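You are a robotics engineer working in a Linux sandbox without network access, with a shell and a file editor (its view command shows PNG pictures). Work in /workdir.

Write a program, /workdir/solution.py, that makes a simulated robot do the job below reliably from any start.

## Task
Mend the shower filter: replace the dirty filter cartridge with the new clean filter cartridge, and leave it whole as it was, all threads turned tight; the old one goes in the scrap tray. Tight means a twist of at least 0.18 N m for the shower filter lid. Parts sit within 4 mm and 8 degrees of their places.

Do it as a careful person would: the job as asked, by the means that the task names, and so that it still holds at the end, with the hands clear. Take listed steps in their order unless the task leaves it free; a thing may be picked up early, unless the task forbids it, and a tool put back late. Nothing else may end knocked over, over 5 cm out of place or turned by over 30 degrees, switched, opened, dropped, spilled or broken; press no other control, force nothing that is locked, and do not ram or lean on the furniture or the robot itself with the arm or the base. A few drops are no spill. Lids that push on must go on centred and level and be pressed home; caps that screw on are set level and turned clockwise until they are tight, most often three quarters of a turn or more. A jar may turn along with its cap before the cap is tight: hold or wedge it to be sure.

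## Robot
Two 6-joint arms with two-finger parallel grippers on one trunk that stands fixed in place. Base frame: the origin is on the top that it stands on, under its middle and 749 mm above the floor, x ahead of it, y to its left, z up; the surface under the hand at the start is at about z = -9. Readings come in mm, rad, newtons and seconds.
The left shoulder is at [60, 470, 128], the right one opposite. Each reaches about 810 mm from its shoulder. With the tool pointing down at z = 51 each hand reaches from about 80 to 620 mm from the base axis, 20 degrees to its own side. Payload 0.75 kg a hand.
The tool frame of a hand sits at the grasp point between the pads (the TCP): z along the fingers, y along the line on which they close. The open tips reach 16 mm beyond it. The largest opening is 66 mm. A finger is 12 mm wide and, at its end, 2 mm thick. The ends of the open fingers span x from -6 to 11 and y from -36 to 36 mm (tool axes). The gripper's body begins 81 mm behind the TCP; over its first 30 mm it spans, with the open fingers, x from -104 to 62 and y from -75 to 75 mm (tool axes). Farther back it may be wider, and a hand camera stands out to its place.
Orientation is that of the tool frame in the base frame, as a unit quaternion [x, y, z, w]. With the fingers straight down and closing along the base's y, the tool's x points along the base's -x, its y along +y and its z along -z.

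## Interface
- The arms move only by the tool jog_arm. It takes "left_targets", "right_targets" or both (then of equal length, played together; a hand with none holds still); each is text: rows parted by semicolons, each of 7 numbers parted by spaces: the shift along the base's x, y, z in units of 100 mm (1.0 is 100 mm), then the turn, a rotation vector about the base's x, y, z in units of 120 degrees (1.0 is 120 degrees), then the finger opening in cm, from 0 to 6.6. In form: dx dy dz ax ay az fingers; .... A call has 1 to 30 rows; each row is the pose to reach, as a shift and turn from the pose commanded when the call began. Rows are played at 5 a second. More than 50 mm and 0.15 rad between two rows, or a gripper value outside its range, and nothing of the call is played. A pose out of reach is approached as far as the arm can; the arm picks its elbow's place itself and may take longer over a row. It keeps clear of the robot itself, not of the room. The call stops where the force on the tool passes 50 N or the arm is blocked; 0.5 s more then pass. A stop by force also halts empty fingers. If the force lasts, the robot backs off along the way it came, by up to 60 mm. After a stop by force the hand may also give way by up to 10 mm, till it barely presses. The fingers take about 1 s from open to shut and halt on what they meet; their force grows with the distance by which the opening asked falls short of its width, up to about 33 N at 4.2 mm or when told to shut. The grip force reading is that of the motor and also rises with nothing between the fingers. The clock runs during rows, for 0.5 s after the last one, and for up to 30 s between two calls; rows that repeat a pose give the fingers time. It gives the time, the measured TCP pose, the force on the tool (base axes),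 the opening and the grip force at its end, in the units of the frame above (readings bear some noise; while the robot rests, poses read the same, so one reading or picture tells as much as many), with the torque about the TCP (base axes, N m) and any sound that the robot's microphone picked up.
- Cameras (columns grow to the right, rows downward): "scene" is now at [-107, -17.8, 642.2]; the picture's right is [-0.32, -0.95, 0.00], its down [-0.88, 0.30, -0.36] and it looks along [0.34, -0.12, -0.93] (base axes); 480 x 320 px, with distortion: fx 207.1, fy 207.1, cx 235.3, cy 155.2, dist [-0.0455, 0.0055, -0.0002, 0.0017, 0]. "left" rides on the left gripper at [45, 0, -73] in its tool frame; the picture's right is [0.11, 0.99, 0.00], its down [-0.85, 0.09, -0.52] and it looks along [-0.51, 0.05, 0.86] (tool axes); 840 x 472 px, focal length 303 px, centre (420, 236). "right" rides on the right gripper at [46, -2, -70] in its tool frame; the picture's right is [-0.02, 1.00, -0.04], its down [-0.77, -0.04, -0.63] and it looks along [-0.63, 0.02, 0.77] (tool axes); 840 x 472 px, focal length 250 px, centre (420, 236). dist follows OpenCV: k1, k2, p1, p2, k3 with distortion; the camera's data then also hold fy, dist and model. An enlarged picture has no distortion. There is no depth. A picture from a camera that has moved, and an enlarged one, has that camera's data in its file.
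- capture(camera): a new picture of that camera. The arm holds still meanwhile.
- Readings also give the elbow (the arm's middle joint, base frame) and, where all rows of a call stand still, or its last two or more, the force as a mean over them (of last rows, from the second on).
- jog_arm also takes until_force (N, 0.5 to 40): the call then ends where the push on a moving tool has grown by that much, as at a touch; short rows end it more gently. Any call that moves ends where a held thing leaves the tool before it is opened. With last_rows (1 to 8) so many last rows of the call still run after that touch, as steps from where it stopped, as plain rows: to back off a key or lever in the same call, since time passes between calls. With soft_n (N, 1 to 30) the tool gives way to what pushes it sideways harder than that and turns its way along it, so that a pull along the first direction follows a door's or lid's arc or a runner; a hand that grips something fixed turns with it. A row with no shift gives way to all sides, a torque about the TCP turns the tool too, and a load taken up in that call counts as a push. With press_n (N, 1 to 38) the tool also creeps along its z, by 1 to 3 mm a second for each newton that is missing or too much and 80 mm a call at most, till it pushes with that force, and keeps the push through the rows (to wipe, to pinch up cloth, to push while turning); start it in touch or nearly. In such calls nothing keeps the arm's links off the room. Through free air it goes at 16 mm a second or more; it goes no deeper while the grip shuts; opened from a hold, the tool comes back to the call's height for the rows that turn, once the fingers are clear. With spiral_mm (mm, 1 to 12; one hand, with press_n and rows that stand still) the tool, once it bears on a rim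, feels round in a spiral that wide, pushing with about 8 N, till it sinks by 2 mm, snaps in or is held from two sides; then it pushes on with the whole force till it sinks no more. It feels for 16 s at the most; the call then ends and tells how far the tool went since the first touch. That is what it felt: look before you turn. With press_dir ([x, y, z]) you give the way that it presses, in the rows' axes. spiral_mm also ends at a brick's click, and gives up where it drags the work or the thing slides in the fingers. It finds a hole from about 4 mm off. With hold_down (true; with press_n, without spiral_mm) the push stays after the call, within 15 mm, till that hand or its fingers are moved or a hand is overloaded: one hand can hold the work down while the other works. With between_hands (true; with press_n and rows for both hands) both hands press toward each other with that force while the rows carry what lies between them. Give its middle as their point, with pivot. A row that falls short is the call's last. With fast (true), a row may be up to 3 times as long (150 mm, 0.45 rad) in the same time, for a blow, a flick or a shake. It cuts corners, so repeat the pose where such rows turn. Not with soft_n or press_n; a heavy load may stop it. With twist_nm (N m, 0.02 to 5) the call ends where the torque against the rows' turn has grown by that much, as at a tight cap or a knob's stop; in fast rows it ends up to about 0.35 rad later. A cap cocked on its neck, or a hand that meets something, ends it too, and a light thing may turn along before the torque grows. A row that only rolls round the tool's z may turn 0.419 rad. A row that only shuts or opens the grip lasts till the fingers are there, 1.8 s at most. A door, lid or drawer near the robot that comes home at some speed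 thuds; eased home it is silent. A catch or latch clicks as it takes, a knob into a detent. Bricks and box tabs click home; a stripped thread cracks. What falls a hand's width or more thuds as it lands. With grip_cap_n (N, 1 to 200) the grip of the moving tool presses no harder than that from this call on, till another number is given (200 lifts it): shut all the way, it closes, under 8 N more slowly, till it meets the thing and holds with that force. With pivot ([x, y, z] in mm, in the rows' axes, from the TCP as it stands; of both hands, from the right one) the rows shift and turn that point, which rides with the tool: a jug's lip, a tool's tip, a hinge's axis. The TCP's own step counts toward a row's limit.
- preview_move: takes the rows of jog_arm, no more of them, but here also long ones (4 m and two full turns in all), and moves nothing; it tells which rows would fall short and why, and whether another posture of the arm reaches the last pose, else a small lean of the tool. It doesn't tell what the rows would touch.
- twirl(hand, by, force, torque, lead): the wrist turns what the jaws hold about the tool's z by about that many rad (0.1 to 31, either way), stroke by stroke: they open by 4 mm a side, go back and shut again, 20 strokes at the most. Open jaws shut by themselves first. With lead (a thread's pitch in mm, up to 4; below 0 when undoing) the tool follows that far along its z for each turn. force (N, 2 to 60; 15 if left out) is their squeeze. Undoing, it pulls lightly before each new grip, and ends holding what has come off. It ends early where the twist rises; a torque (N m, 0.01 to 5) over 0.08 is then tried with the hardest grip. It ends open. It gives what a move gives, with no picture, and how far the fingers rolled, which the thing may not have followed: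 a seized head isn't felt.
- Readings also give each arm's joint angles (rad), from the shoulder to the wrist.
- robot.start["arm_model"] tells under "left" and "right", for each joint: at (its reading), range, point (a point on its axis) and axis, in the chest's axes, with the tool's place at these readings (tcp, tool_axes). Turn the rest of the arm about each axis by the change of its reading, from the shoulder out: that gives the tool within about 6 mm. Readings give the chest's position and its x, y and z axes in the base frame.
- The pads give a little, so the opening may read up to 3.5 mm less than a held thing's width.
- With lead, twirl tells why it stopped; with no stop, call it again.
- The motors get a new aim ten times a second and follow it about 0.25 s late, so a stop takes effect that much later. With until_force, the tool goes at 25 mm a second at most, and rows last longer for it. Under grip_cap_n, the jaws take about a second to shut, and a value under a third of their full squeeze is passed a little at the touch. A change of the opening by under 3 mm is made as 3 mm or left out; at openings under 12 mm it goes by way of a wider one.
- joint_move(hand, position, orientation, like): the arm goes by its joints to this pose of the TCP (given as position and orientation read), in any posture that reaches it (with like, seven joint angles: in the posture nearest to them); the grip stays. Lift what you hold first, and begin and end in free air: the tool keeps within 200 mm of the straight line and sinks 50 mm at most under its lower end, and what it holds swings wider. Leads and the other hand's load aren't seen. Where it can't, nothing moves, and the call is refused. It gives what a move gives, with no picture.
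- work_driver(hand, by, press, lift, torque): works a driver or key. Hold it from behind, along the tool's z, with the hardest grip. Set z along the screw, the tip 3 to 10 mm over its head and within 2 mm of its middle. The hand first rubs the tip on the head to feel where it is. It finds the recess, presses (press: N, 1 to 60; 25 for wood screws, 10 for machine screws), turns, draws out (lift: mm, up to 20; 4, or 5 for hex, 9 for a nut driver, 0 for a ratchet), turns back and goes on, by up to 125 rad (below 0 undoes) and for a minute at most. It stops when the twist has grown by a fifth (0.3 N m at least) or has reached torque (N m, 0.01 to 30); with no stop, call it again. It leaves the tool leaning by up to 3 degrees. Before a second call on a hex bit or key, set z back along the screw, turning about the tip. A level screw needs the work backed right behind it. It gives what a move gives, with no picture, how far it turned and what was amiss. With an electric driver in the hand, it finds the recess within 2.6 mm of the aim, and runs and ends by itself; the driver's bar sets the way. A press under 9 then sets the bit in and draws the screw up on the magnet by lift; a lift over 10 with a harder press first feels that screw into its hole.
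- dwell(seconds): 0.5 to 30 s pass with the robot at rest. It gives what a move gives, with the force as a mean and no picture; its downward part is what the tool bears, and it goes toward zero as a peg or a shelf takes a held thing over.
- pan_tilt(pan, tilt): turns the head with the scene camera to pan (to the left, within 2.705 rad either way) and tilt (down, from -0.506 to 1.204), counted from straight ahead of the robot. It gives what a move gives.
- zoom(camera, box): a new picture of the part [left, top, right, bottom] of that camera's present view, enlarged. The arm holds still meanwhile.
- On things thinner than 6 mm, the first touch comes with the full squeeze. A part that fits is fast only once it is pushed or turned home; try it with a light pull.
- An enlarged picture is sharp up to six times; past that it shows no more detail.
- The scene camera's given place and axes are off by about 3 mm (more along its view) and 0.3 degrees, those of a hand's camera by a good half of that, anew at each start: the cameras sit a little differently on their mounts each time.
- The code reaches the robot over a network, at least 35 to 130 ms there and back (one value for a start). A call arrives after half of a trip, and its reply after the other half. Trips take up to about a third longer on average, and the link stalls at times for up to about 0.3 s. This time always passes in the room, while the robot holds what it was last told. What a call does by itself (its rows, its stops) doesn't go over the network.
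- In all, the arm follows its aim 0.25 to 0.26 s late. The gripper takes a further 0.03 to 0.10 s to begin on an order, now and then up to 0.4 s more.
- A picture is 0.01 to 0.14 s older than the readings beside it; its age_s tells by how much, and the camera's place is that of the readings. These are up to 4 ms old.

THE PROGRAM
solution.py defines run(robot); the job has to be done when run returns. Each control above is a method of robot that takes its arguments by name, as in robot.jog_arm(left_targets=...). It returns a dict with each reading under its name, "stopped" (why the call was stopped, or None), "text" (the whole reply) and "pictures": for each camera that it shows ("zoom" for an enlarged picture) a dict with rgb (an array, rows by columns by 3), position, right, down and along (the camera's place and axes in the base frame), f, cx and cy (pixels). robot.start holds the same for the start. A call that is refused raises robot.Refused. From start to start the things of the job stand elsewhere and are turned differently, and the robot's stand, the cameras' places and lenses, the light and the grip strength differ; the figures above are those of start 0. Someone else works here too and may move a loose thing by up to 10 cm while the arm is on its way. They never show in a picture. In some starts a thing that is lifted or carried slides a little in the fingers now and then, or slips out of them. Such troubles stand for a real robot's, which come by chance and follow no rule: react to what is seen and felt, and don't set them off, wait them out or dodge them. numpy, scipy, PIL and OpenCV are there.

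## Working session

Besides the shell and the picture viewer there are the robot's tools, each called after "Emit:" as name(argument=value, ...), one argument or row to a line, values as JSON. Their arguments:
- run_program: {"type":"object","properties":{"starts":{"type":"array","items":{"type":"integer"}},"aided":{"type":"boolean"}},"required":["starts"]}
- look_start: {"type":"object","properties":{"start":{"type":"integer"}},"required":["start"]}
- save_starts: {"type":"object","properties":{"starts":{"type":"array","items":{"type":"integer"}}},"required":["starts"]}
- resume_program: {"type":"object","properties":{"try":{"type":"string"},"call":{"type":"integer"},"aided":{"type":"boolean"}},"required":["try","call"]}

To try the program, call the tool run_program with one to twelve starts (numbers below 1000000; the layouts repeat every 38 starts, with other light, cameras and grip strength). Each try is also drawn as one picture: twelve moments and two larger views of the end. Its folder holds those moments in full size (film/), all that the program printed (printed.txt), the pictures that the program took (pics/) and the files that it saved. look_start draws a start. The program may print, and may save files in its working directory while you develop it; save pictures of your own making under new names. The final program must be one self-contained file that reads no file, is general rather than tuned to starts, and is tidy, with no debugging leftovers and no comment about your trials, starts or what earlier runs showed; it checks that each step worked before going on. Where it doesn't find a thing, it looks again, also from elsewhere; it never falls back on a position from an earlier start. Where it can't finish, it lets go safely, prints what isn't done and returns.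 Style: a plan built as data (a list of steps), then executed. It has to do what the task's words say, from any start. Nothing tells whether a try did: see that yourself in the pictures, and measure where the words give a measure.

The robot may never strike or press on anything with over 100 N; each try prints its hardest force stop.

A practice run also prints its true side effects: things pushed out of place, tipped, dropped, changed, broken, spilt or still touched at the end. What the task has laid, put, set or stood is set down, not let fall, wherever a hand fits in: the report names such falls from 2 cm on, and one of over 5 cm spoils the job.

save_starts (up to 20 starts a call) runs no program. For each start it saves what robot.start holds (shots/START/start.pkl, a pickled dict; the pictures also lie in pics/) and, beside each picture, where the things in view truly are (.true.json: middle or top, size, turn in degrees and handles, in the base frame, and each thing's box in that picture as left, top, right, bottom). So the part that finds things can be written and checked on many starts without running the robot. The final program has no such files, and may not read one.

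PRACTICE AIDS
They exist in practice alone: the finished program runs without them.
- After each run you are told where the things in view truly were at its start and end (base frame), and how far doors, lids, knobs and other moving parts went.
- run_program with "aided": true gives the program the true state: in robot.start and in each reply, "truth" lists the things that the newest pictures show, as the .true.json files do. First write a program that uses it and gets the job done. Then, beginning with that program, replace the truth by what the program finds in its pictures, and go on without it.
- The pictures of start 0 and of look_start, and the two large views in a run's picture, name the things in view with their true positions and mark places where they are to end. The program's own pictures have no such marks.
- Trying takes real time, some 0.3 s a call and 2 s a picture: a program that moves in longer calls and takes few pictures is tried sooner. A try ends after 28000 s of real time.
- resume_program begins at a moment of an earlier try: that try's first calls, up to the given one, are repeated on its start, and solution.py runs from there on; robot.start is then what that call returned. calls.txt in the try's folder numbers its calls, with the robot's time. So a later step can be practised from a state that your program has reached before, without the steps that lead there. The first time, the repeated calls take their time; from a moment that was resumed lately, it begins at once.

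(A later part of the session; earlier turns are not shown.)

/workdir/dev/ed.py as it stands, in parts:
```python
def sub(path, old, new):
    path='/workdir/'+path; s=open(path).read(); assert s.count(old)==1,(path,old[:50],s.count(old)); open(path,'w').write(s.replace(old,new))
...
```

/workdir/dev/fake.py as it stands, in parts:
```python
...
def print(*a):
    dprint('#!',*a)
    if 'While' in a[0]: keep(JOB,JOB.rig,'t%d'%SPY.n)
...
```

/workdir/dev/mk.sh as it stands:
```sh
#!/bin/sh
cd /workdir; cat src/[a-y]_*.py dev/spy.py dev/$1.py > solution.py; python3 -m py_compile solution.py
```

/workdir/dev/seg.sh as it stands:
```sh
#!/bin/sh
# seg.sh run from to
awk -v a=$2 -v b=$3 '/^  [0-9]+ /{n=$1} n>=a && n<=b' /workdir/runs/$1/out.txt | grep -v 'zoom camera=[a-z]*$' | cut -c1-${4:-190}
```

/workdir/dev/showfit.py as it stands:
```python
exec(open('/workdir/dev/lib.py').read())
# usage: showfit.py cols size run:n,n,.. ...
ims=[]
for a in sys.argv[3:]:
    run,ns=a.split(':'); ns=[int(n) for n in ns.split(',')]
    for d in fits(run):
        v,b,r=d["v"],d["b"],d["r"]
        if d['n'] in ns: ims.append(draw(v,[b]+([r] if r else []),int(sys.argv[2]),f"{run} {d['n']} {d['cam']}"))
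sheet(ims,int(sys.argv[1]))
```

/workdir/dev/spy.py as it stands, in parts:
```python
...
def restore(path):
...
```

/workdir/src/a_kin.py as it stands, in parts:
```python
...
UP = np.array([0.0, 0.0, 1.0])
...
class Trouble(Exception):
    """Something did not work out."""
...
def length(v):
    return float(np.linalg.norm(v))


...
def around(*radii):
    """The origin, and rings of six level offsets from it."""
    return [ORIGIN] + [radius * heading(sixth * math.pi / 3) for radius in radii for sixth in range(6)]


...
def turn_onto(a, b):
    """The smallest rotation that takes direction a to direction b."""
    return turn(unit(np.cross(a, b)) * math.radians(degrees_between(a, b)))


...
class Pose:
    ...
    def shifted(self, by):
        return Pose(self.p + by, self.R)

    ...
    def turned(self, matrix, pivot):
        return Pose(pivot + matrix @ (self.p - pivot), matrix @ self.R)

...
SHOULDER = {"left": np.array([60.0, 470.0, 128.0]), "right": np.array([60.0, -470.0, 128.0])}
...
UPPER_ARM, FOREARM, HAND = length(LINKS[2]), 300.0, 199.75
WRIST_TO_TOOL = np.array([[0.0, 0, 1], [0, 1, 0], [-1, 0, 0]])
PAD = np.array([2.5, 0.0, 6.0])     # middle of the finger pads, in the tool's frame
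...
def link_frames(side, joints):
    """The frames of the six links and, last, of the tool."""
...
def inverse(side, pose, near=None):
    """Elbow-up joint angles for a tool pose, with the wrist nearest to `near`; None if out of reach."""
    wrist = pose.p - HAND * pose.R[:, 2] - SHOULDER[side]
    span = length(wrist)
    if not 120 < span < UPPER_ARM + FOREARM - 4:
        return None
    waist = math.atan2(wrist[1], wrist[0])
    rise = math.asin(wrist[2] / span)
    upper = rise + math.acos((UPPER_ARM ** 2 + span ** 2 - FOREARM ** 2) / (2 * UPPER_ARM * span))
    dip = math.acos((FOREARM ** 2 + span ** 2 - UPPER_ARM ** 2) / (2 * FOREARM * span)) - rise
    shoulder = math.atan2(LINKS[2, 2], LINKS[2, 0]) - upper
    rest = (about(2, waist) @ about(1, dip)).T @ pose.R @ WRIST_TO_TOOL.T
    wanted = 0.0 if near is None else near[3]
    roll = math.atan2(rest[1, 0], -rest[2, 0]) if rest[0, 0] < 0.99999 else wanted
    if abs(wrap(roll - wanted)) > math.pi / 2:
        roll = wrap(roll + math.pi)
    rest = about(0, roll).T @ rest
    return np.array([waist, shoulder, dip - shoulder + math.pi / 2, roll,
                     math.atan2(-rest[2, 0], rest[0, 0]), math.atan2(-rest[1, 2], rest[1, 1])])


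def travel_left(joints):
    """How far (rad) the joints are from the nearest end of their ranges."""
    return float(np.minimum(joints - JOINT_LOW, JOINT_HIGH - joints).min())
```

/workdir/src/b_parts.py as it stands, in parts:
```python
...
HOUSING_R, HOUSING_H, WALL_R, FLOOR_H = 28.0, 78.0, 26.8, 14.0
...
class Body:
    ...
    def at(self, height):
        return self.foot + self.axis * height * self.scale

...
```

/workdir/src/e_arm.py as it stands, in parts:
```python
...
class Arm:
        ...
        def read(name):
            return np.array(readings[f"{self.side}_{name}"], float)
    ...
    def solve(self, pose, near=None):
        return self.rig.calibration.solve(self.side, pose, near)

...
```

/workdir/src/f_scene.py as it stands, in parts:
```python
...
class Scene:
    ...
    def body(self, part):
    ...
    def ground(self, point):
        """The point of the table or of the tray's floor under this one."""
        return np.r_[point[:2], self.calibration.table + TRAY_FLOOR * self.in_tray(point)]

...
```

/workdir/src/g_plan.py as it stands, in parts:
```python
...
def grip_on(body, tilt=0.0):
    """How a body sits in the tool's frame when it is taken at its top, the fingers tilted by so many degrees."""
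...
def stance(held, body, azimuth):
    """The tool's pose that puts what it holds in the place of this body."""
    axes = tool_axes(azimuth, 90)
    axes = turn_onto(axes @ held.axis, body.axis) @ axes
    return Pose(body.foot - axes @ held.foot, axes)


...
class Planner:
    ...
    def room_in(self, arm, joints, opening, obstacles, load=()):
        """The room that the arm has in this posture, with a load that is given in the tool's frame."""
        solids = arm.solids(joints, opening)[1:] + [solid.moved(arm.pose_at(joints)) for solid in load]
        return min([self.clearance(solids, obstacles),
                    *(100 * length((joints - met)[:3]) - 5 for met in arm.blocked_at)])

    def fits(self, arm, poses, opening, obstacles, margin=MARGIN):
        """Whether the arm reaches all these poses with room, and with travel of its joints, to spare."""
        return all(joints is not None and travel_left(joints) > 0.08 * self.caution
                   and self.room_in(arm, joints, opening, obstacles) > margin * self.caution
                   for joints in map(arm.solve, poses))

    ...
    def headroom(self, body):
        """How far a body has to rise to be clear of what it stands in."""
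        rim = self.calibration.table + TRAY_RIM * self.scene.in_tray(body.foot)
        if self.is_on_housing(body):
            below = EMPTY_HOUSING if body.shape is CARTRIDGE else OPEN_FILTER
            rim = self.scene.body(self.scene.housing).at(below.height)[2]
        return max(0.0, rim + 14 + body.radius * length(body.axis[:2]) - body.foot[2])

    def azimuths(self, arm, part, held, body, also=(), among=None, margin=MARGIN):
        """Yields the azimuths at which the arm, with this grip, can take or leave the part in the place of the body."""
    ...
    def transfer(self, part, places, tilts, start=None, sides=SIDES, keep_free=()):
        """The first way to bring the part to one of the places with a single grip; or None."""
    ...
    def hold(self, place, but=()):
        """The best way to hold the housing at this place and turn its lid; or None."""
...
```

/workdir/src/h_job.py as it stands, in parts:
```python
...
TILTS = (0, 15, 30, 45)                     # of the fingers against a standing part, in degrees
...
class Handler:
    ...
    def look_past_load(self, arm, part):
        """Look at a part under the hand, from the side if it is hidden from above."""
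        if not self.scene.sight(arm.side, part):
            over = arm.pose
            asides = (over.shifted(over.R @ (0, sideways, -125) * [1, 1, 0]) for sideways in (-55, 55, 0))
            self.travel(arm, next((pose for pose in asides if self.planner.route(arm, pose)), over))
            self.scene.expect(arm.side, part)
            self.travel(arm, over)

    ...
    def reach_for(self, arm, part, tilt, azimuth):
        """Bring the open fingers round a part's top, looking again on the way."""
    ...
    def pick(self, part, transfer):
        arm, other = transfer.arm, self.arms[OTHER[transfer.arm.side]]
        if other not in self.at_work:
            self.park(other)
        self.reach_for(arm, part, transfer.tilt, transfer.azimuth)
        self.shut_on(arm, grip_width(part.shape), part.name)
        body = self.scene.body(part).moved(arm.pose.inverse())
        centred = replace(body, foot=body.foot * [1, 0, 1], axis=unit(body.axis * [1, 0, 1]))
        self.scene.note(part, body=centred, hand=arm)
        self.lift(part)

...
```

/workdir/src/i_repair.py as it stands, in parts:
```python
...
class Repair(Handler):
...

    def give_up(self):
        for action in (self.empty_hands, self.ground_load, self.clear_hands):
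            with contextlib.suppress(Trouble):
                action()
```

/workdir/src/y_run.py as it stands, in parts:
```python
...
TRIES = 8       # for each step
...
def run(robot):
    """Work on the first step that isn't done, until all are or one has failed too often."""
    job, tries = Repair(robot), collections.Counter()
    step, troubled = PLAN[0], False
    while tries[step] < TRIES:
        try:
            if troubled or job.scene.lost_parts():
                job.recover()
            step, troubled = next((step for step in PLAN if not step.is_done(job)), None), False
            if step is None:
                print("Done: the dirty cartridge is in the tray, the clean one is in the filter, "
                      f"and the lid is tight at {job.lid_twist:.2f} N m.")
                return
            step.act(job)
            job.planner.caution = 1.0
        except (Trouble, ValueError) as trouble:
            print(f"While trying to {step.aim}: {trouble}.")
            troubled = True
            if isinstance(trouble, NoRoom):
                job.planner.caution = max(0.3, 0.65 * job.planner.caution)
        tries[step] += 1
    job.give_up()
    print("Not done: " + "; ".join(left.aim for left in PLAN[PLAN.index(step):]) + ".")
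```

View /workdir/runs/054_start1033/film.png

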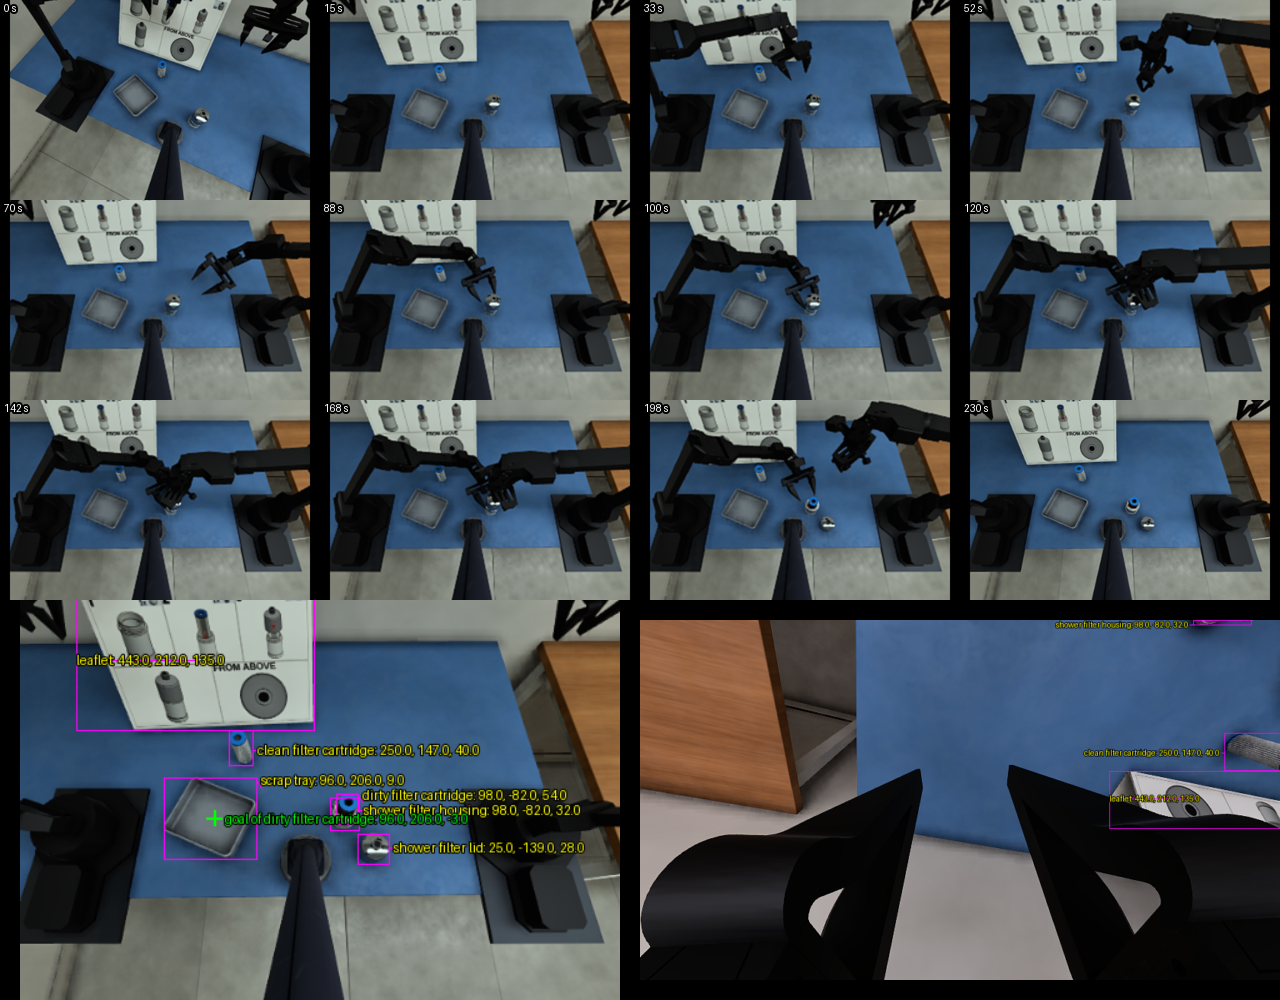

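```bash
cd /workdir && dev/mk.sh full && cat dev/st.py
```

```text
exec(open('/workdir/dev/lib.py').read())
import time
_s=open('/workdir/dev/spy.py').read(); exec(_s[_s.index('def restore'):_s.index('def hook')])
```

Emit:
run_program(
  starts=[1033,1016,1032],
  aided=true,
)

```text
start 1033: the program ran to its end; ended at 450 s after 383 calls; force stops 0; side effects: none; picture: runs/055_start1033/film.png
truly, at the start (base frame, mm): shower filter housing middle [97.0, -77.0, 32.0], turned -101.0 degrees; clean filter cartridge middle [250.0, 147.0, 40.0], turned 43.0 degrees; shower filter lid middle [97.0, -77.0, 95.0], turned 150.0 degrees; scrap tray top [96.0, 206.0, -3.0], turned 68.0 degrees; leaflet middle [443.0, 212.0, 135.0], turned -87.0 degrees; scrap tray middle [96.0, 206.0, 9.0], turned 68.0 degrees
truly, at the end (base frame, mm): shower filter housing middle [95.0, -83.0, 32.0], turned -103.0 degrees; clean filter cartridge middle [95.0, -83.0, 54.0], turned 36.0 degrees; shower filter lid middle [95.0, -83.0, 94.0], turned 67.0 degrees; dirty filter cartridge middle [95.0, 202.0, 44.0], turned 142.0 degrees; scrap tray top [96.0, 206.0, -3.0], turned 68.0 degrees; leaflet middle [443.0, 212.0, 135.0], turned -87.0 degrees; scrap tray middle [96.0, 206.0, 9.0], turned 68.0 degrees

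start 1016: the program ran to its end; ended at 662 s after 561 calls; force stops 0; side effects: none; picture: runs/055_start1016/film.png
truly, at the start (base frame, mm): shower filter housing middle [42.0, 98.0, 34.0], turned 127.0 degrees; clean filter cartridge middle [124.0, 0.0, 43.0], turned 148.0 degrees; shower filter lid middle [42.0, 98.0, 95.0], turned -53.0 degrees; scrap tray top [49.0, -159.0, 1.0], turned 88.0 degrees
truly, at the end (base frame, mm): shower filter housing middle [42.0, 97.0, 34.0], turned 125.0 degrees; clean filter cartridge middle [43.0, 96.0, 56.0], turned 142.0 degrees; shower filter lid middle [42.0, 97.0, 94.0], turned -146.0 degrees; dirty filter cartridge middle [60.0, -146.0, 47.0], turned 85.0 degrees; scrap tray top [49.0, -161.0, 1.0], turned 88.0 degrees

start 1032: the program ran to its end; ended at 597 s after 487 calls; force stops 0; side effects: none; picture: runs/055_start1032/film.png
truly, at the start (base frame, mm): shower filter housing middle [106.0, -87.0, 38.0], turned -133.0 degrees; clean filter cartridge middle [134.0, -290.0, 47.0], turned -90.0 degrees; shower filter lid middle [106.0, -87.0, 104.0], turned -133.0 degrees; scrap tray top [124.0, 207.0, 1.0], turned -87.0 degrees; leaflet middle [458.0, 79.0, 126.0], turned -84.0 degrees
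truly, at the end (base frame, mm): shower filter housing middle [108.0, -88.0, 38.0], turned -132.0 degrees; clean filter cartridge middle [108.0, -88.0, 62.0], turned 24.0 degrees; shower filter lid middle [108.0, -88.0, 104.0], turned -84.0 degrees; dirty filter cartridge middle [130.0, 204.0, 52.0], turned 137.0 degrees; scrap tray top [124.0, 207.0, 1.0], turned -87.0 degrees; scrap tray middle [124.0, 207.0, 13.0], turned -87.0 degrees; leaflet middle [458.0, 79.0, 126.0], turned -84.0 degrees
```

```bash
cd /workdir && python3 dev/rep.py 055 | uniq -f1 | cut -c1-200; ls runs/055_start1033/*.pkl runs/055_start1016/*.pkl runs/055_start1032/*.pkl | tr '\n' ' '; ls runs/054_start1033/pics | tail -4; cat runs/054_start1033/pics/$(ls runs/054_start1033/pics | grep json | tail -1)
```

```text
055_start1016 filL0 
   X90 {'stopped (left hand)': 'the held thing left the tool; the commanded pose is now the measured one'} 
   !90 the left arm was held up: stopped (left hand): the held thing left the tool; the commanded pose is now the mea 
   !91 the filter has left the fingers. cleL0 r2.7 STUCK STUCK pl-0.7 dirL15 
   !280 there is no way to put the dirty cartridge down as it is held. dirL15 cleL0 lidL0 T0.40 pl0.1 filL0 DONE 561 t 661.2 cpu 138
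055_start1032 l3.3 STUCK STUCK STUCK pl-0.7 dirL15 cleR30 nosee283 nosee285 
   !285 the filter is not where it was. cleR15 lidR0 T0.38 pl0.4 DONE 487 t 596.4 cpu 95
055_start1033 l3.0 pl0.2 dirL15 cleL15 lidR0 T0.37 pl-1.5 DONE 383 t 449.5 cpu 87
runs/055_start1016/fits.pkl runs/055_start1016/s0.pkl runs/055_start1016/s103.pkl runs/055_start1016/s15.pkl runs/055_start1016/s262.pkl runs/055_start1016/s302.pkl runs/055_start1016/s336.pkl runs/055_start1016/s366.pkl runs/055_start1016/s415.pkl runs/055_start1016/s523.pkl runs/055_start1016/s555.pkl runs/055_start1016/s70.pkl runs/055_start1016/t280.pkl runs/055_start1016/t90.pkl runs/055_start1016/t91.pkl runs/055_start1032/fits.pkl runs/055_start1032/s0.pkl runs/055_start1032/s16.pkl runs/055_start1032/s216.pkl runs/055_start1032/s254.pkl runs/055_start1032/s311.pkl runs/055_start1032/s346.pkl runs/055_start1032/s392.pkl runs/055_start1032/s480.pkl runs/055_start1032/s75.pkl runs/055_start1032/t285.pkl runs/055_start1033/fits.pkl runs/055_start1033/s0.pkl runs/055_start1033/s16.pkl runs/055_start1033/s173.pkl runs/055_start1033/s207.pkl runs/055_start1033/s237.pkl runs/055_start1033/s288.pkl runs/055_start1033/s376.pkl runs/055_start1033/s72.pkl 217_zoom.json
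217_zoom.png
219_zoom.json
219_zoom.png
{"position": [51.0, -92.6, 203.8], "right": [-0.1783, 0.9839, -0.0096], "down": [0.854, 0.1596, 0.4951], "along": [0.4886, 0.0801, -0.8688], "f": 496.4, "cx": 405.7, "cy": 289.3, "age_s": 0.043}
```

```bash
cd /workdir && cat > dev/t1.py <<'EOF'
exec(open('/workdir/dev/st.py').read())
np.set_printoptions(precision=2,suppress=True,linewidth=200)
J=restore('runs/055_start1033/s173.pkl'); S=J.scene; P=J.planner
places=[S.ground(S.tray.pose.p+o) for o in around(18)]
for tilt in TILTS:
    b=S.body(S.dirty); arm=J.arms['left']
    for az in P.azimuths(arm,S.dirty,grip_on(b,tilt),b):
        pose=stance(grip_on(b,tilt),b,az); q=arm.solve(pose); q0=q; out=[]
        for h in np.arange(0,P.headroom(b)+30,6):
            q=arm.solve(pose.shifted(h*UP),q)
            if q is None: break
            out.append(q)
        print(tilt,round(az,2),'headroom %.0f fail at %s'%(P.headroom(b),h if q is None else None),q0,out[min(len(out)-1,15)],arm.solve(pose.shifted((P.headroom(b)+8)*UP)))
print(P.transfer(S.dirty,places,TILTS).__dict__)
EOF
python3 dev/t1.py; dev/seg.sh 055_start1033 173 200 160 | grep -v zoom
```

```text
15 -1.16 headroom 77 fail at None [-1.54  0.55  1.22  0.09  1.11 -0.38] [-1.54  0.52  0.97  0.08  1.39 -0.35] [-1.54  0.52  0.98  0.08  1.38 -0.35]
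15 -2.21 headroom 77 fail at None [-1.44  0.59  1.16 -0.22  1.2   0.86] [-1.44  0.57  0.89 -0.2   1.48  0.81] [-1.44  0.57  0.91 -0.2   1.46  0.81]
15 -0.81 headroom 77 fail at None [-1.56  0.59  1.16  0.17  1.19 -0.77] [-1.56  0.57  0.89  0.16  1.48 -0.72] [-1.56  0.57  0.91  0.16  1.46 -0.72]
15 -2.56 headroom 77 fail at None [-1.42  0.65  1.05 -0.27  1.32  1.23] [-1.42  0.65  0.75 -0.26  1.61  1.15] [-1.42  0.65  0.77 -0.26  1.6   1.16]
15 -2.91 headroom 77 fail at 102.0 [-1.41  0.73  0.91 -0.28  1.47  1.56] [-1.41  0.78  0.5  -0.29  1.81  1.47] [-1.41  0.77  0.54 -0.29  1.78  1.48]
30 -2.21 headroom 77 fail at None [-1.36  0.48  1.4  -0.5   0.93  1.11] [-1.36  0.42  1.2  -0.44  1.17  0.98] [-1.36  0.42  1.22 -0.44  1.15  0.99]
30 -2.56 headroom 77 fail at None [-1.33  0.59  1.22 -0.56  1.18  1.44] [-1.33  0.54  1.   -0.52  1.41  1.3 ] [-1.33  0.54  1.01 -0.52  1.4   1.31]
30 -2.91 headroom 77 fail at None [-1.32  0.73  0.97 -0.55  1.45  1.7 ] [-1.32  0.73  0.66 -0.55  1.72  1.54] [-1.32  0.73  0.69 -0.55  1.7   1.56]
45 -2.21 headroom 77 fail at None [-1.29  0.44  1.59 -0.94  0.78  1.53] [-1.29  0.34  1.44 -0.78  0.95  1.28] [-1.29  0.34  1.45 -0.78  0.94  1.29]
45 -2.56 headroom 77 fail at None [-1.25  0.58  1.35 -0.88  1.12  1.71] [-1.25  0.5   1.18 -0.81  1.29  1.51] [-1.25  0.5   1.2  -0.81  1.28  1.52]
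45 -2.91 headroom 77 fail at None [-1.24  0.77  1.01 -0.81  1.48  1.84] [-1.24  0.73  0.78 -0.81  1.67  1.65] [-1.24  0.73  0.8  -0.81  1.66  1.66]
{'arm': <__main__.Arm object at 0x7fcea2d312b0>, 'tilt': 15, 'azimuth': np.float64(-1.1574505909925752)}
 sight left filter True q0.70 pl0.2~0.3 su[0.4] err [-3.2  2.7 -2.9]
# released q0.70 pl0.2~0.3
##  scrap_dirty_cartridge 173 203.2
# pick dirty cartridge left tilt 15
  174 join hand=right position=[ 197.5 -187.2  207.3]
  175 join hand=right position=[ 271.  -271.   263.9]
  176 join hand=right position=[ 294.3 -401.6  330.8]
  177 jog_ L n3 d(0.0 0.0 0.0) r0 > (148.9 -61.1 60.6) q-2.24 F(4 -7 -5) T-0.17 w57.0
 review ok
  179 join hand=left position=[154.7 -37.8 145.2]
  180 join hand=left position=[ 143.  -110.1  246.2]
 review ok
  182 join hand=left position=[ 87.8 -69.9 151.7]
 review ok
 sight left dirty cartridge True q0.74 pl0.5~0.2 su[1.5] err [-1.8  2.6 -2.7]
  185 jog_ L n4 d(9.2 -5.1 -14.2) r1 > (93.9 -73.9 131.3) q0.37 F(-1 -2 4) T0.00 w57.0
 sight left dirty cartridge True q0.70 pl0.4~0.2 su[1.1] err [-1.8  2.9 -2.8]
  187 jog_ L n7 d(3.1 -7.8 -29.2) r0 > (98.1 -81.8 102.3) q0.37 F(-0 -2 4) T-0.06 w57.0
  188 jog_ L n2 d(-6.9 -3.2 4.6) r1 > (95.3 -81.1 100.9) q0.38 F(1 8 -1) T-0.08 w57.0
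  189 jog_ L n3 d(0.0 0.0 0.0) r0 > (95.1 -83.1 101.5) q0.38 F(-0 -3 2) T-0.08 w33.9 | housi 98,-83,32 y-101 t0 | dirty 98,-83,55 y-101 t0
  190 jog_ L n14 d(1.4 2.8 85.8) r1 > (94.7 -81.8 171.8) q0.35 F(-1 0 -6) T0.13 w33.9 | housi 97,-82,32 y-101 t0 | dirty 97,-82,125 y-101 t0
 grip dirty cartridge q0.71 top[-2.2 -0.8 -3.4] ax[-15.3  -0.8] err [-1.6  1.4 -3.1]
  192 join hand=left position=[ 94.8 -83.4 194.5] | dirty 96,-81,130 y-101 t1
  193 join hand=left position=[112.8 -18.3 190.6] | dirty 116,-15,127 y-130 t7
  194 join hand=left position=[116.1  82.5 175. ] | dirty 121,88,118 y-172 t9
 review ok
  196 join hand=left position=[ 94.  203.3 142. ] | dirty 96,206,91 y143 t1
 review ok
  198 join hand=left position=[ 94.2 202.9 131.1] | dirty 96,206,84 y142 t0
 review ok
 grip dirty cartridge q0.73 top[-2.2 -0.5 -3.4] ax[-15.4  -0.6] err [-2.5  2.6 -0.4]
```

```bash
cd /workdir && dev/seg.sh 055_start1016 76 102 170 | grep -v zoom; echo; dev/seg.sh 055_start1016 268 336 140 | grep -v zoom | grep -v review
```

```text
  76 join hand=left position=[121.3 117.6 182.5]
 review ok
  78 join hand=left position=[ 50.2  94.7 182.5]
 review ok
 sight left filter True q0.59 pl2.0~1.0 su[1.5] err [ 1.1  2.1 -4.5]
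  81 jog_ L n4 d(3.2 3.8 -19.7) r1 > (52.3 99.4 160.3) q0.29 F(-1 -1 3) T0.05 w39.9
 sight left filter True q0.59 pl2.9~1.0 su[1.3] err [ 1.   2.1 -5.2]
  83 jog_ L n7 d(-3.8 0.2 -30.6) r1 > (50.4 98.9 130.4) q0.29 F(0 -1 3) T0.02 w39.9
  84 jog_ L n3 d(0.0 0.0 0.0) r0 > (50.4 98.9 130.1) q0.28 F(1 -1 5) T0.09 w17.1 | housi 42,98,35 y127 t0 | lid 41,98,95 y-53 t0
  85 jog_ L n4 d(1.3 -3.3 25.1) r1 > (50.7 101.0 140.3) q0.28 F(-0 -1 -8) T0.03 w17.1 | housi 42,101,45 y127 t1 | lid 42,101,106 y-53 t1
 grip filter q0.56 top[ 3.7 -0.   4.9] ax[ 0.5 -0.4] err [ 1.5  2.5 -4.9]
 review ok
  88 join hand=left position=[ 71.1 107.6 155.8] | housi 61,107,35 y125 t1 | lid 60,108,96 y-55 t1
 review ok
  90 join hand=left position=[ 90.5 138.3 159.4] STOP stopped (left hand): the held thing left the tool; the commanded pose is now the measured one EXTRA {'stopped (left 
#! While trying to unscrew the lid and stand it aside: the left arm was held up: stopped (left hand): the held thing left the tool; the commanded pose is now the measured
  91 jog_ L n2 d(0.1 -2.5 8.8) r2 > (70.2 106.6 148.2) q0.23 F(-0 -2 -4) T-0.02 w0.0
#! While trying to unscrew the lid and stand it aside: the filter has left the fingers.
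 sight scene filter True q0.53 pl2.3~1.4 su[2.3] err [ 1.2  1.  -5.7]
# find scene filter True err [ 1.2  1.  -5.7]
  96 jog_ L n2 d(-0.0 0.0 1.5) r0 > (70.0 106.5 149.4) q0.23 F(-0 -1 -4) T-0.01 w0.0
  97 jog_ L n3 d(0.0 0.0 0.0) r0 > (70.0 106.5 149.7) q0.23 F(0 -1 -3) T0.03 w39.9
  98 jog_ L n7 d(0.1 0.3 51.9) r1 > (69.8 104.8 201.8) q0.22 F(-1 -0 -6) T0.07 w39.9
  99 join hand=left position=[ 96.3 158.6 214.6]
  100 join hand=left position=[207.  198.2 263.1]
  101 join hand=left position=[315.3 349.5 334.7]
  102 join hand=left position=[293.  401.8 322.7]

  268 join hand=left position=[ 13.  181.6 129.4]
  270 join hand=left position=[ 71.2 118.  147.6]
  272 join hand=left position=[ 67.4 122.2 137.5]
 sight left dirty cartridge True q0.67 pl0.1~0.2 su[2.1] err [ 2.2  1.4 -3.6]
  275 jog_ L n4 d(3.1 -2.8 -13.8) r0 > (68.9 121.3 120.9) q-0.07 F(0 -1 3) T0.07 w57.4
 sight left dirty cartridge True q0.68 pl0.4~0.2 su[1.7] err [ 1.8  1.  -3.7]
  277 jog_ L n6 d(-3.9 -8.2 -28.8) r1 > (67.6 112.6 92.9) q-0.07 F(0 -0 3) T0.04 w57.4
  278 jog_ L n3 d(0.0 0.0 0.0) r0 > (67.6 112.6 92.1) q-0.07 F(2 0 4) T-0.02 w32.9
  279 jog_ L n14 d(2.3 -2.6 86.0) r2 > (68.0 112.7 167.2) q-0.08 F(-2 -0 -5) T0.08 w32.9 | housi 61,111,34 y125 t0 | dirty 61,111,131 y125 t
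 grip dirty cartridge q0.63 top[-0.1 -0.  -4.6] ax[-14.7  -0.2] err [ 0.8  0.3 -3.9]
#! While trying to put the dirty cartridge in the scrap tray: there is no way to put the dirty cartridge down as it is held.
  281 jog_ L n2 d(-0.5 1.4 -5.4) r1 > (68.1 112.9 167.3) q-0.08 F(-1 -0 -2) T0.08 w32.9
 grip dirty cartridge q0.61 top[-0.2 -0.1 -4.6] ax[-14.8  -0.2] err [ 0.8  0.4 -3.7]
  284 join hand=left position=[131.6 102.1 184.3] | dirty 124,104,140 y121 t0
  286 join hand=left position=[160.1  75.7 103.9] | dirty 155,74,66 y117 t0
  288 join hand=left position=[133.7 114.6  99.5] | dirty 130,113,55 y116 t0
 grip dirty cartridge q0.54 top[-0.9  0.  -3.2] ax[-15.4  -0.1] err [ 1.6 -0.4 -4.7]
  291 jog_ L n2 d(3.2 1.9 -4.7) r1 > (136.0 118.1 85.7) q-0.56 F(0 -8 -0) T0.03 w32.9 | dirty 132,114,50 y116 t1
  292 jog_ L n5 d(-1.7 0.1 -19.5) r1 > (135.3 117.2 78.7) q-0.57 F(-1 1 14) T-0.02 w32.9 | dirty 131,114,43 y116 t0
# lower dirty cartridge 0.0 err [ 1.7 -1.4 -5.1]
 grip dirty cartridge q0.61 top[-0.7  0.  -4.3] ax[-15.9  -0.3] err [ 2.  -0.5 -4.1]
  294 jog_ L n2 d(0.6 -3.3 11.2) r1 > (135.2 117.2 78.7) q-0.56 F(1 -1 -2) T-0.01 w32.9 | dirty 131,114,43 y116 t1
  295 jog_ L n3 d(0.0 0.0 0.0) r0 > (135.0 118.0 78.4) q-0.56 F(1 -1 -1) T-0.06 w52.8 | dirty 132,114,43 y116 t0
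  296 jog_ L n7 d(4.9 12.6 48.1) r1 > (138.0 129.9 121.1) q-0.55 F(-0 -0 -6) T-0.09 w52.8
 sight left dirty cartridge True q0.69 pl0.0~1.5 su[1.1] err [ 1.3 -0.2 -4.5]
  298 join hand=left position=[138.9 125.3 142.1]
  299 join hand=left position=[285.6 264.9 260.3]
  300 join hand=left position=[293.2 403.1 336.4]
  301 join hand=left position=[292.5 400.9 323.4]
##  scrap_dirty_cartridge 302 353.9
# pick dirty cartridge left tilt 15
  303 jog_ L n3 d(0.0 0.0 0.0) r0 > (294.3 400.9 319.7) q-0.05 F(5 -2 6) T0.12 w56.7
  304 join hand=left position=[295.4 400.1 330.4]
  305 join hand=left position=[279.6 252.5 242.4]
  307 join hand=left position=[135.1 127.1 132.5]
  309 join hand=left position=[138.2 127.5 129.9]
 sight left dirty cartridge True q0.64 pl0.0~1.5 su[1.0] err [ 1.5  0.  -4.7]
  312 jog_ L n4 d(-4.5 -4.6 -20.2) r1 > (135.3 124.9 107.0) q-0.07 F(0 -1 4) T0.02 w56.7
 sight left dirty cartridge True q0.65 pl0.0~1.5 su[1.3] err [ 1.7 -0.1 -4.6]
  314 jog_ L n6 d(6.1 -6.7 -28.4) r1 > (138.1 117.7 79.1) q-0.07 F(0 -1 4) T-0.01 w56.7
  315 jog_ L n3 d(0.0 0.0 0.0) r0 > (138.3 117.8 79.0) q-0.07 F(-0 -0 4) T-0.07 w32.5 | dirty 132,114,43 y116 t1
  316 jog_ L n4 d(-0.3 -4.4 24.1) r2 > (138.1 118.8 92.7) q-0.07 F(1 -0 -5) T0.00 w32.5 | dirty 132,115,56 y116 t1
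 grip dirty cartridge q0.57 top[-0.9  0.5 -4.2] ax[-14.6   0.6] err [ 2.2  0.1 -3.8]
  318 join hand=left position=[139.9 114.  106.1] | dirty 133,115,63 y85 t0
  319 join hand=left position=[133.7  26.6 133.2] | dirty 130,29,89 y84 t0
  321 join hand=left position=[  93.6 -107.8  151.2] | dirty 90,-107,106 y84 t0
  323 join hand=left position=[  63.5 -141.7  142.7] | dirty 59,-141,97 y85 t0
  325 join hand=left position=[  71.2 -140.7  134.4] | dirty 63,-142,91 y85 t0
 grip dirty cartridge q0.57 top[-0.4  0.6 -4.2] ax[-14.6   0.7] err [-2.2  0.8 -6.5]
  328 jog_ L n7 d(-9.3 -1.2 -27.4) r1 > (65.2 -139.5 80.9) q-0.44 F(1 -23 1) T0.05 w32.2 | dirty 61,-142,48 y85 t1
  329 jog_ L n3 d(7.2 0.3 1.2) r1 > (67.3 -139.0 81.7) q-0.45 F(1 -23 0) T0.08 w32.2 | dirty 62,-141,49 y85 t1
  330 jog_ L n3 d(-6.5 -1.5 7.5) r1 > (64.4 -140.7 89.8) q-0.44 F(1 -22 1) T-0.10 w32.2 | dirty 60,-143,56 y85 t0
  331 jog_ L n5 d(2.1 -0.2 -18.2) r0 > (63.9 -141.5 79.9) q-0.45 F(0 -19 4) T0.06 w32.2 | dirty 59,-145,47 y85 t0 | scrap 49,-160,12 y88 t0
# lower dirty cartridge -2.3 err [-1.2  1.  -7.3]
 grip dirty cartridge q0.62 top[-0.3  0.7 -4.8] ax[-14.6   0.7] err [-1.   1.2 -6.8]
  333 jog_ L n2 d(-0.4 -1.5 1.7) r1 > (63.9 -141.9 79.9) q-0.45 F(0 -11 4) T0.00 w32.2 | dirty 60,-145,47 y85 t0
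  334 jog_ L n3 d(0.0 0.0 0.0) r0 > (64.0 -142.4 79.7) q-0.45 F(-0 -7 -0) T0.00 w52.1 | dirty 60,-146,47 y85 t0 | scrap 49,-161,12 y88 t0
  335 jog_ L n7 d(7.0 11.5 50.1) r1 > (69.9 -131.4 119.8) q-0.45 F(-0 -1 -5) T0.06 w52.1
 sight left dirty cartridge True q0.68 pl0.0~1.5 su[1.2] err [-2.   0.7 -6.3]
##  fit_clean_cartridge 336 391.8
# pick clean cartridge left tilt 0
```

```bash
cd /workdir && dev/seg.sh 055_start1032 272 296 170 | grep -v zoom; rm -f dev/v.png; python3 dev/showfit.py 3 420 055_start1032:282,283,285 2>&1 | tail -3
```

```text
  272 jog_ R n6 d(8.9 -11.3 -25.7) r0 > (146.1 -296.2 97.1) q2.55 F(-2 1 3) T-0.10 w56.9
  273 jog_ R n3 d(0.0 0.0 0.0) r0 > (147.0 -296.5 96.7) q2.55 F(-1 0 3) T-0.05 w36.7 | clean 135,-289,48 y-90 t0
  274 jog_ R n4 d(-0.5 4.6 19.1) r1 > (146.0 -298.0 111.0) q2.53 F(-0 -1 -6) T-0.04 w36.7 | clean 135,-291,62 y-90 t0
 grip clean cartridge q0.67 top[-5.3  0.1 -4. ] ax[-30.1   0.4] err [ 2. -1. -2.]
  276 join hand=right position=[ 155.2 -275.9  135.3] | clean 142,-272,82 y-90 t0
 review ok
  278 join hand=right position=[186.4 -96.3 218.4] | clean 173,-91,164 y-32 t0
 review ok
  280 join hand=right position=[117.6 -98.2 192.2] | clean 106,-90,143 y25 t1
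 review ok
 grip clean cartridge q0.64 top[-4.9  0.4 -4.5] ax[-30.1   0.3] err [-1.8  0.  -0.8]
 sight right filter False none su[] err [-2.2 -3.5 -1.1]
  284 join hand=right position=[119.8 -96.5 192.3] | clean 106,-91,143 y26 t1
 sight right filter False none su[] err [-2.2 -3.5 -1.1]
#! While trying to seat the clean cartridge in the housing: the filter is not where it was.
  286 jog_ R n2 d(0.2 -1.0 -0.2) r0 > (118.2 -99.6 183.4) q0.62 F(-1 4 -0) T-0.15 w36.7 | clean 106,-91,143 y25 t1
 grip clean cartridge q0.66 top[-4.9  0.3 -4.5] ax[-30.3   0.3] err [-1.6 -0.5 -1.3]
  288 join hand=right position=[ 137.5 -116.6  216.7] | clean 153,-109,175 y90 t37
  289 join hand=right position=[  84.8 -227.7  202.8] | clean 94,-242,161 y111 t40
 review ok
  291 join hand=right position=[  15.  -251.2  108.7] | clean 6,-243,60 y166 t1
 review ok
 grip clean cartridge q0.74 top[-5.7  0.  -4. ] ax[-29.8   0.3] err [ 0.2 -3.6 -1. ]
  294 jog_ R n2 d(-2.0 -0.3 -5.7) r1 > (15.0 -252.0 101.9) q-2.33 F(2 1 4) T-0.04 w36.7 | clean 5,-243,55 y166 t1
  295 jog_ R n5 d(0.4 -0.1 -13.8) r1 > (12.2 -251.2 94.4) q-2.35 F(1 -1 21) T-0.05 w36.7 | clean 3,-242,47 y166 t0
# lower clean cartridge -0.1 err [-1.2 -3.9 -1.2]
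 grip clean cartridge q0.70 top[-6.1  0.1 -4. ] ax[-31.6   0.2] err [ 0.3 -4.5 -0.9]
```

```bash
cd /workdir && python3 - <<'EOF'
exec(open('dev/ed.py').read())
A='src/a_kin.py'; G='src/g_plan.py'; H='src/h_job.py'; I='src/i_repair.py'; Y='src/y_run.py'
sub(H,'''            asides = (over.shifted(over.R @ (0, sideways, -125) * [1, 1, 0]) for sideways in (-55, 55, 0))
''','''            upright = over.turned(turn_onto(over.R[:, 2], -UP), over.p)
            asides = (pose.shifted(pose.R @ (0, sideways, -125) * [1, 1, 0])
                      for pose in (over, upright) for sideways in (-55, 55, 0))
''')
sub(H,'''        self.reach_for(arm, part, transfer.tilt, transfer.azimuth)
''','''        self.reach_for(arm, part, transfer.tilt, transfer.azimuth)
        if arm.solve(arm.pose.shifted((self.planner.headroom(self.scene.body(part)) + 5) * UP)) is None:
            raise Trouble(f"the {part.name} is too far off to be lifted from this side")
''')
sub(A,'''WRIST_TO_TOOL = ''','''MOST_SPAN = UPPER_ARM + FOREARM - 4     # from the shoulder to the wrist
WRIST_TO_TOOL = ''')
sub(A,'''    if not 120 < span < UPPER_ARM + FOREARM - 4:''','''    if not 120 < span < MOST_SPAN:''')
s=open(A).read().rstrip('\n')+'''


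def reach_left(joints):
    """How much farther (mm) the arm can stretch."""
    return MOST_SPAN - length(link_frames("left", joints)[4].p - SHOULDER["left"])


'''
open(A,'w').write(s)
sub(G,'''        """Whether the arm reaches all these poses with room, and with travel of its joints, to spare."""
        return all(joints is not None and travel_left(joints) > 0.08 * self.caution
                   and self.room_in(arm, joints, opening, obstacles) > margin * self.caution
''','''        """Whether the arm gets to all these poses with room, reach and travel of its joints to spare."""
        return all(joints is not None and travel_left(joints) > 0.08 * self.caution
                   and min(reach_left(joints), self.room_in(arm, joints, opening, obstacles)) > margin * self.caution
''')
sub(I,'''    def give_up(self):
''','''    def let_go(self):
        """Get the hands empty and clear, as well as can be."""
''')
sub(Y,'''    job.give_up()
''','''    job.let_go()
''')
sub(Y,'''                job.planner.caution = max(0.3, 0.65 * job.planner.caution)
''','''                job.planner.caution = max(0.3, 0.65 * job.planner.caution)
            if tries[step] == TRIES // 2:
                job.let_go()
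''')
EOF
cat > dev/t2.py <<'EOF'
exec(open('/workdir/dev/st.py').read())
import glob,re,sys
np.set_printoptions(precision=2,suppress=True,linewidth=200)
_rl=reach_left
dirs=sorted(glob.glob('runs/04[6-9]_*'))[int(sys.argv[1])::2]
for d in dirs:
    o=[]
    for name,n in re.findall(r'^##  (\w+) (\d+)',open(d+'/out.txt').read(),re.M):
        if name not in('take_lid_off','scrap_dirty_cartridge','fit_clean_cartridge','put_lid_on'): continue
        res=[]
        for mode in (0,1):
            reach_left=_rl if mode else (lambda j:99)
            J=restore(f'{d}/s{n}.pkl'); S=J.scene; P=J.planner; P.caution=1
            if 'lid' in name:
                h=P.hold(S.body(S.housing).foot); res.append(h and '%s%.1f'%(h.holder.side[0],h.most-h.least))
            else:
                part=S.dirty if 'dirty' in name else S.clean
                pl=[S.ground(S.tray.pose.p+x) for x in around(18)] if 'dirty' in name else [S.body(S.housing).at(FLOOR_H)]
                t=P.transfer(part,pl,TILTS); res.append(t and '%s%d'%(t.arm.side[0],t.tilt))
        if res[0]!=res[1]: o.append((name[:8],*res))
    print(d[5:],o,flush=True)
EOF
(python3 dev/t2.py 0 > /tmp/t2_0.txt 2>&1 &  python3 dev/t2.py 1 > /tmp/t2_1.txt 2>&1; wait); cat /tmp/t2_?.txt | grep -v '\[\]'; cat /tmp/t2_?.txt | wc -l
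```

```text
046_start45 [('fit_clea', 'l0', 'l15')]
048_start63 [('scrap_di', 'r15', 'r30')]
049_start63 [('scrap_di', 'r15', 'r30')]
046_start46 [('scrap_di', 'r15', 'r30')]
047_start57 [('scrap_di', 'l0', 'l15')]
047_start61 [('scrap_di', 'l15', 'r15')]
048_start64 [('scrap_di', 'l30', 'l45')]
40
```

```bash
cd /workdir && dev/mk.sh full
```

```text
(no output)
```

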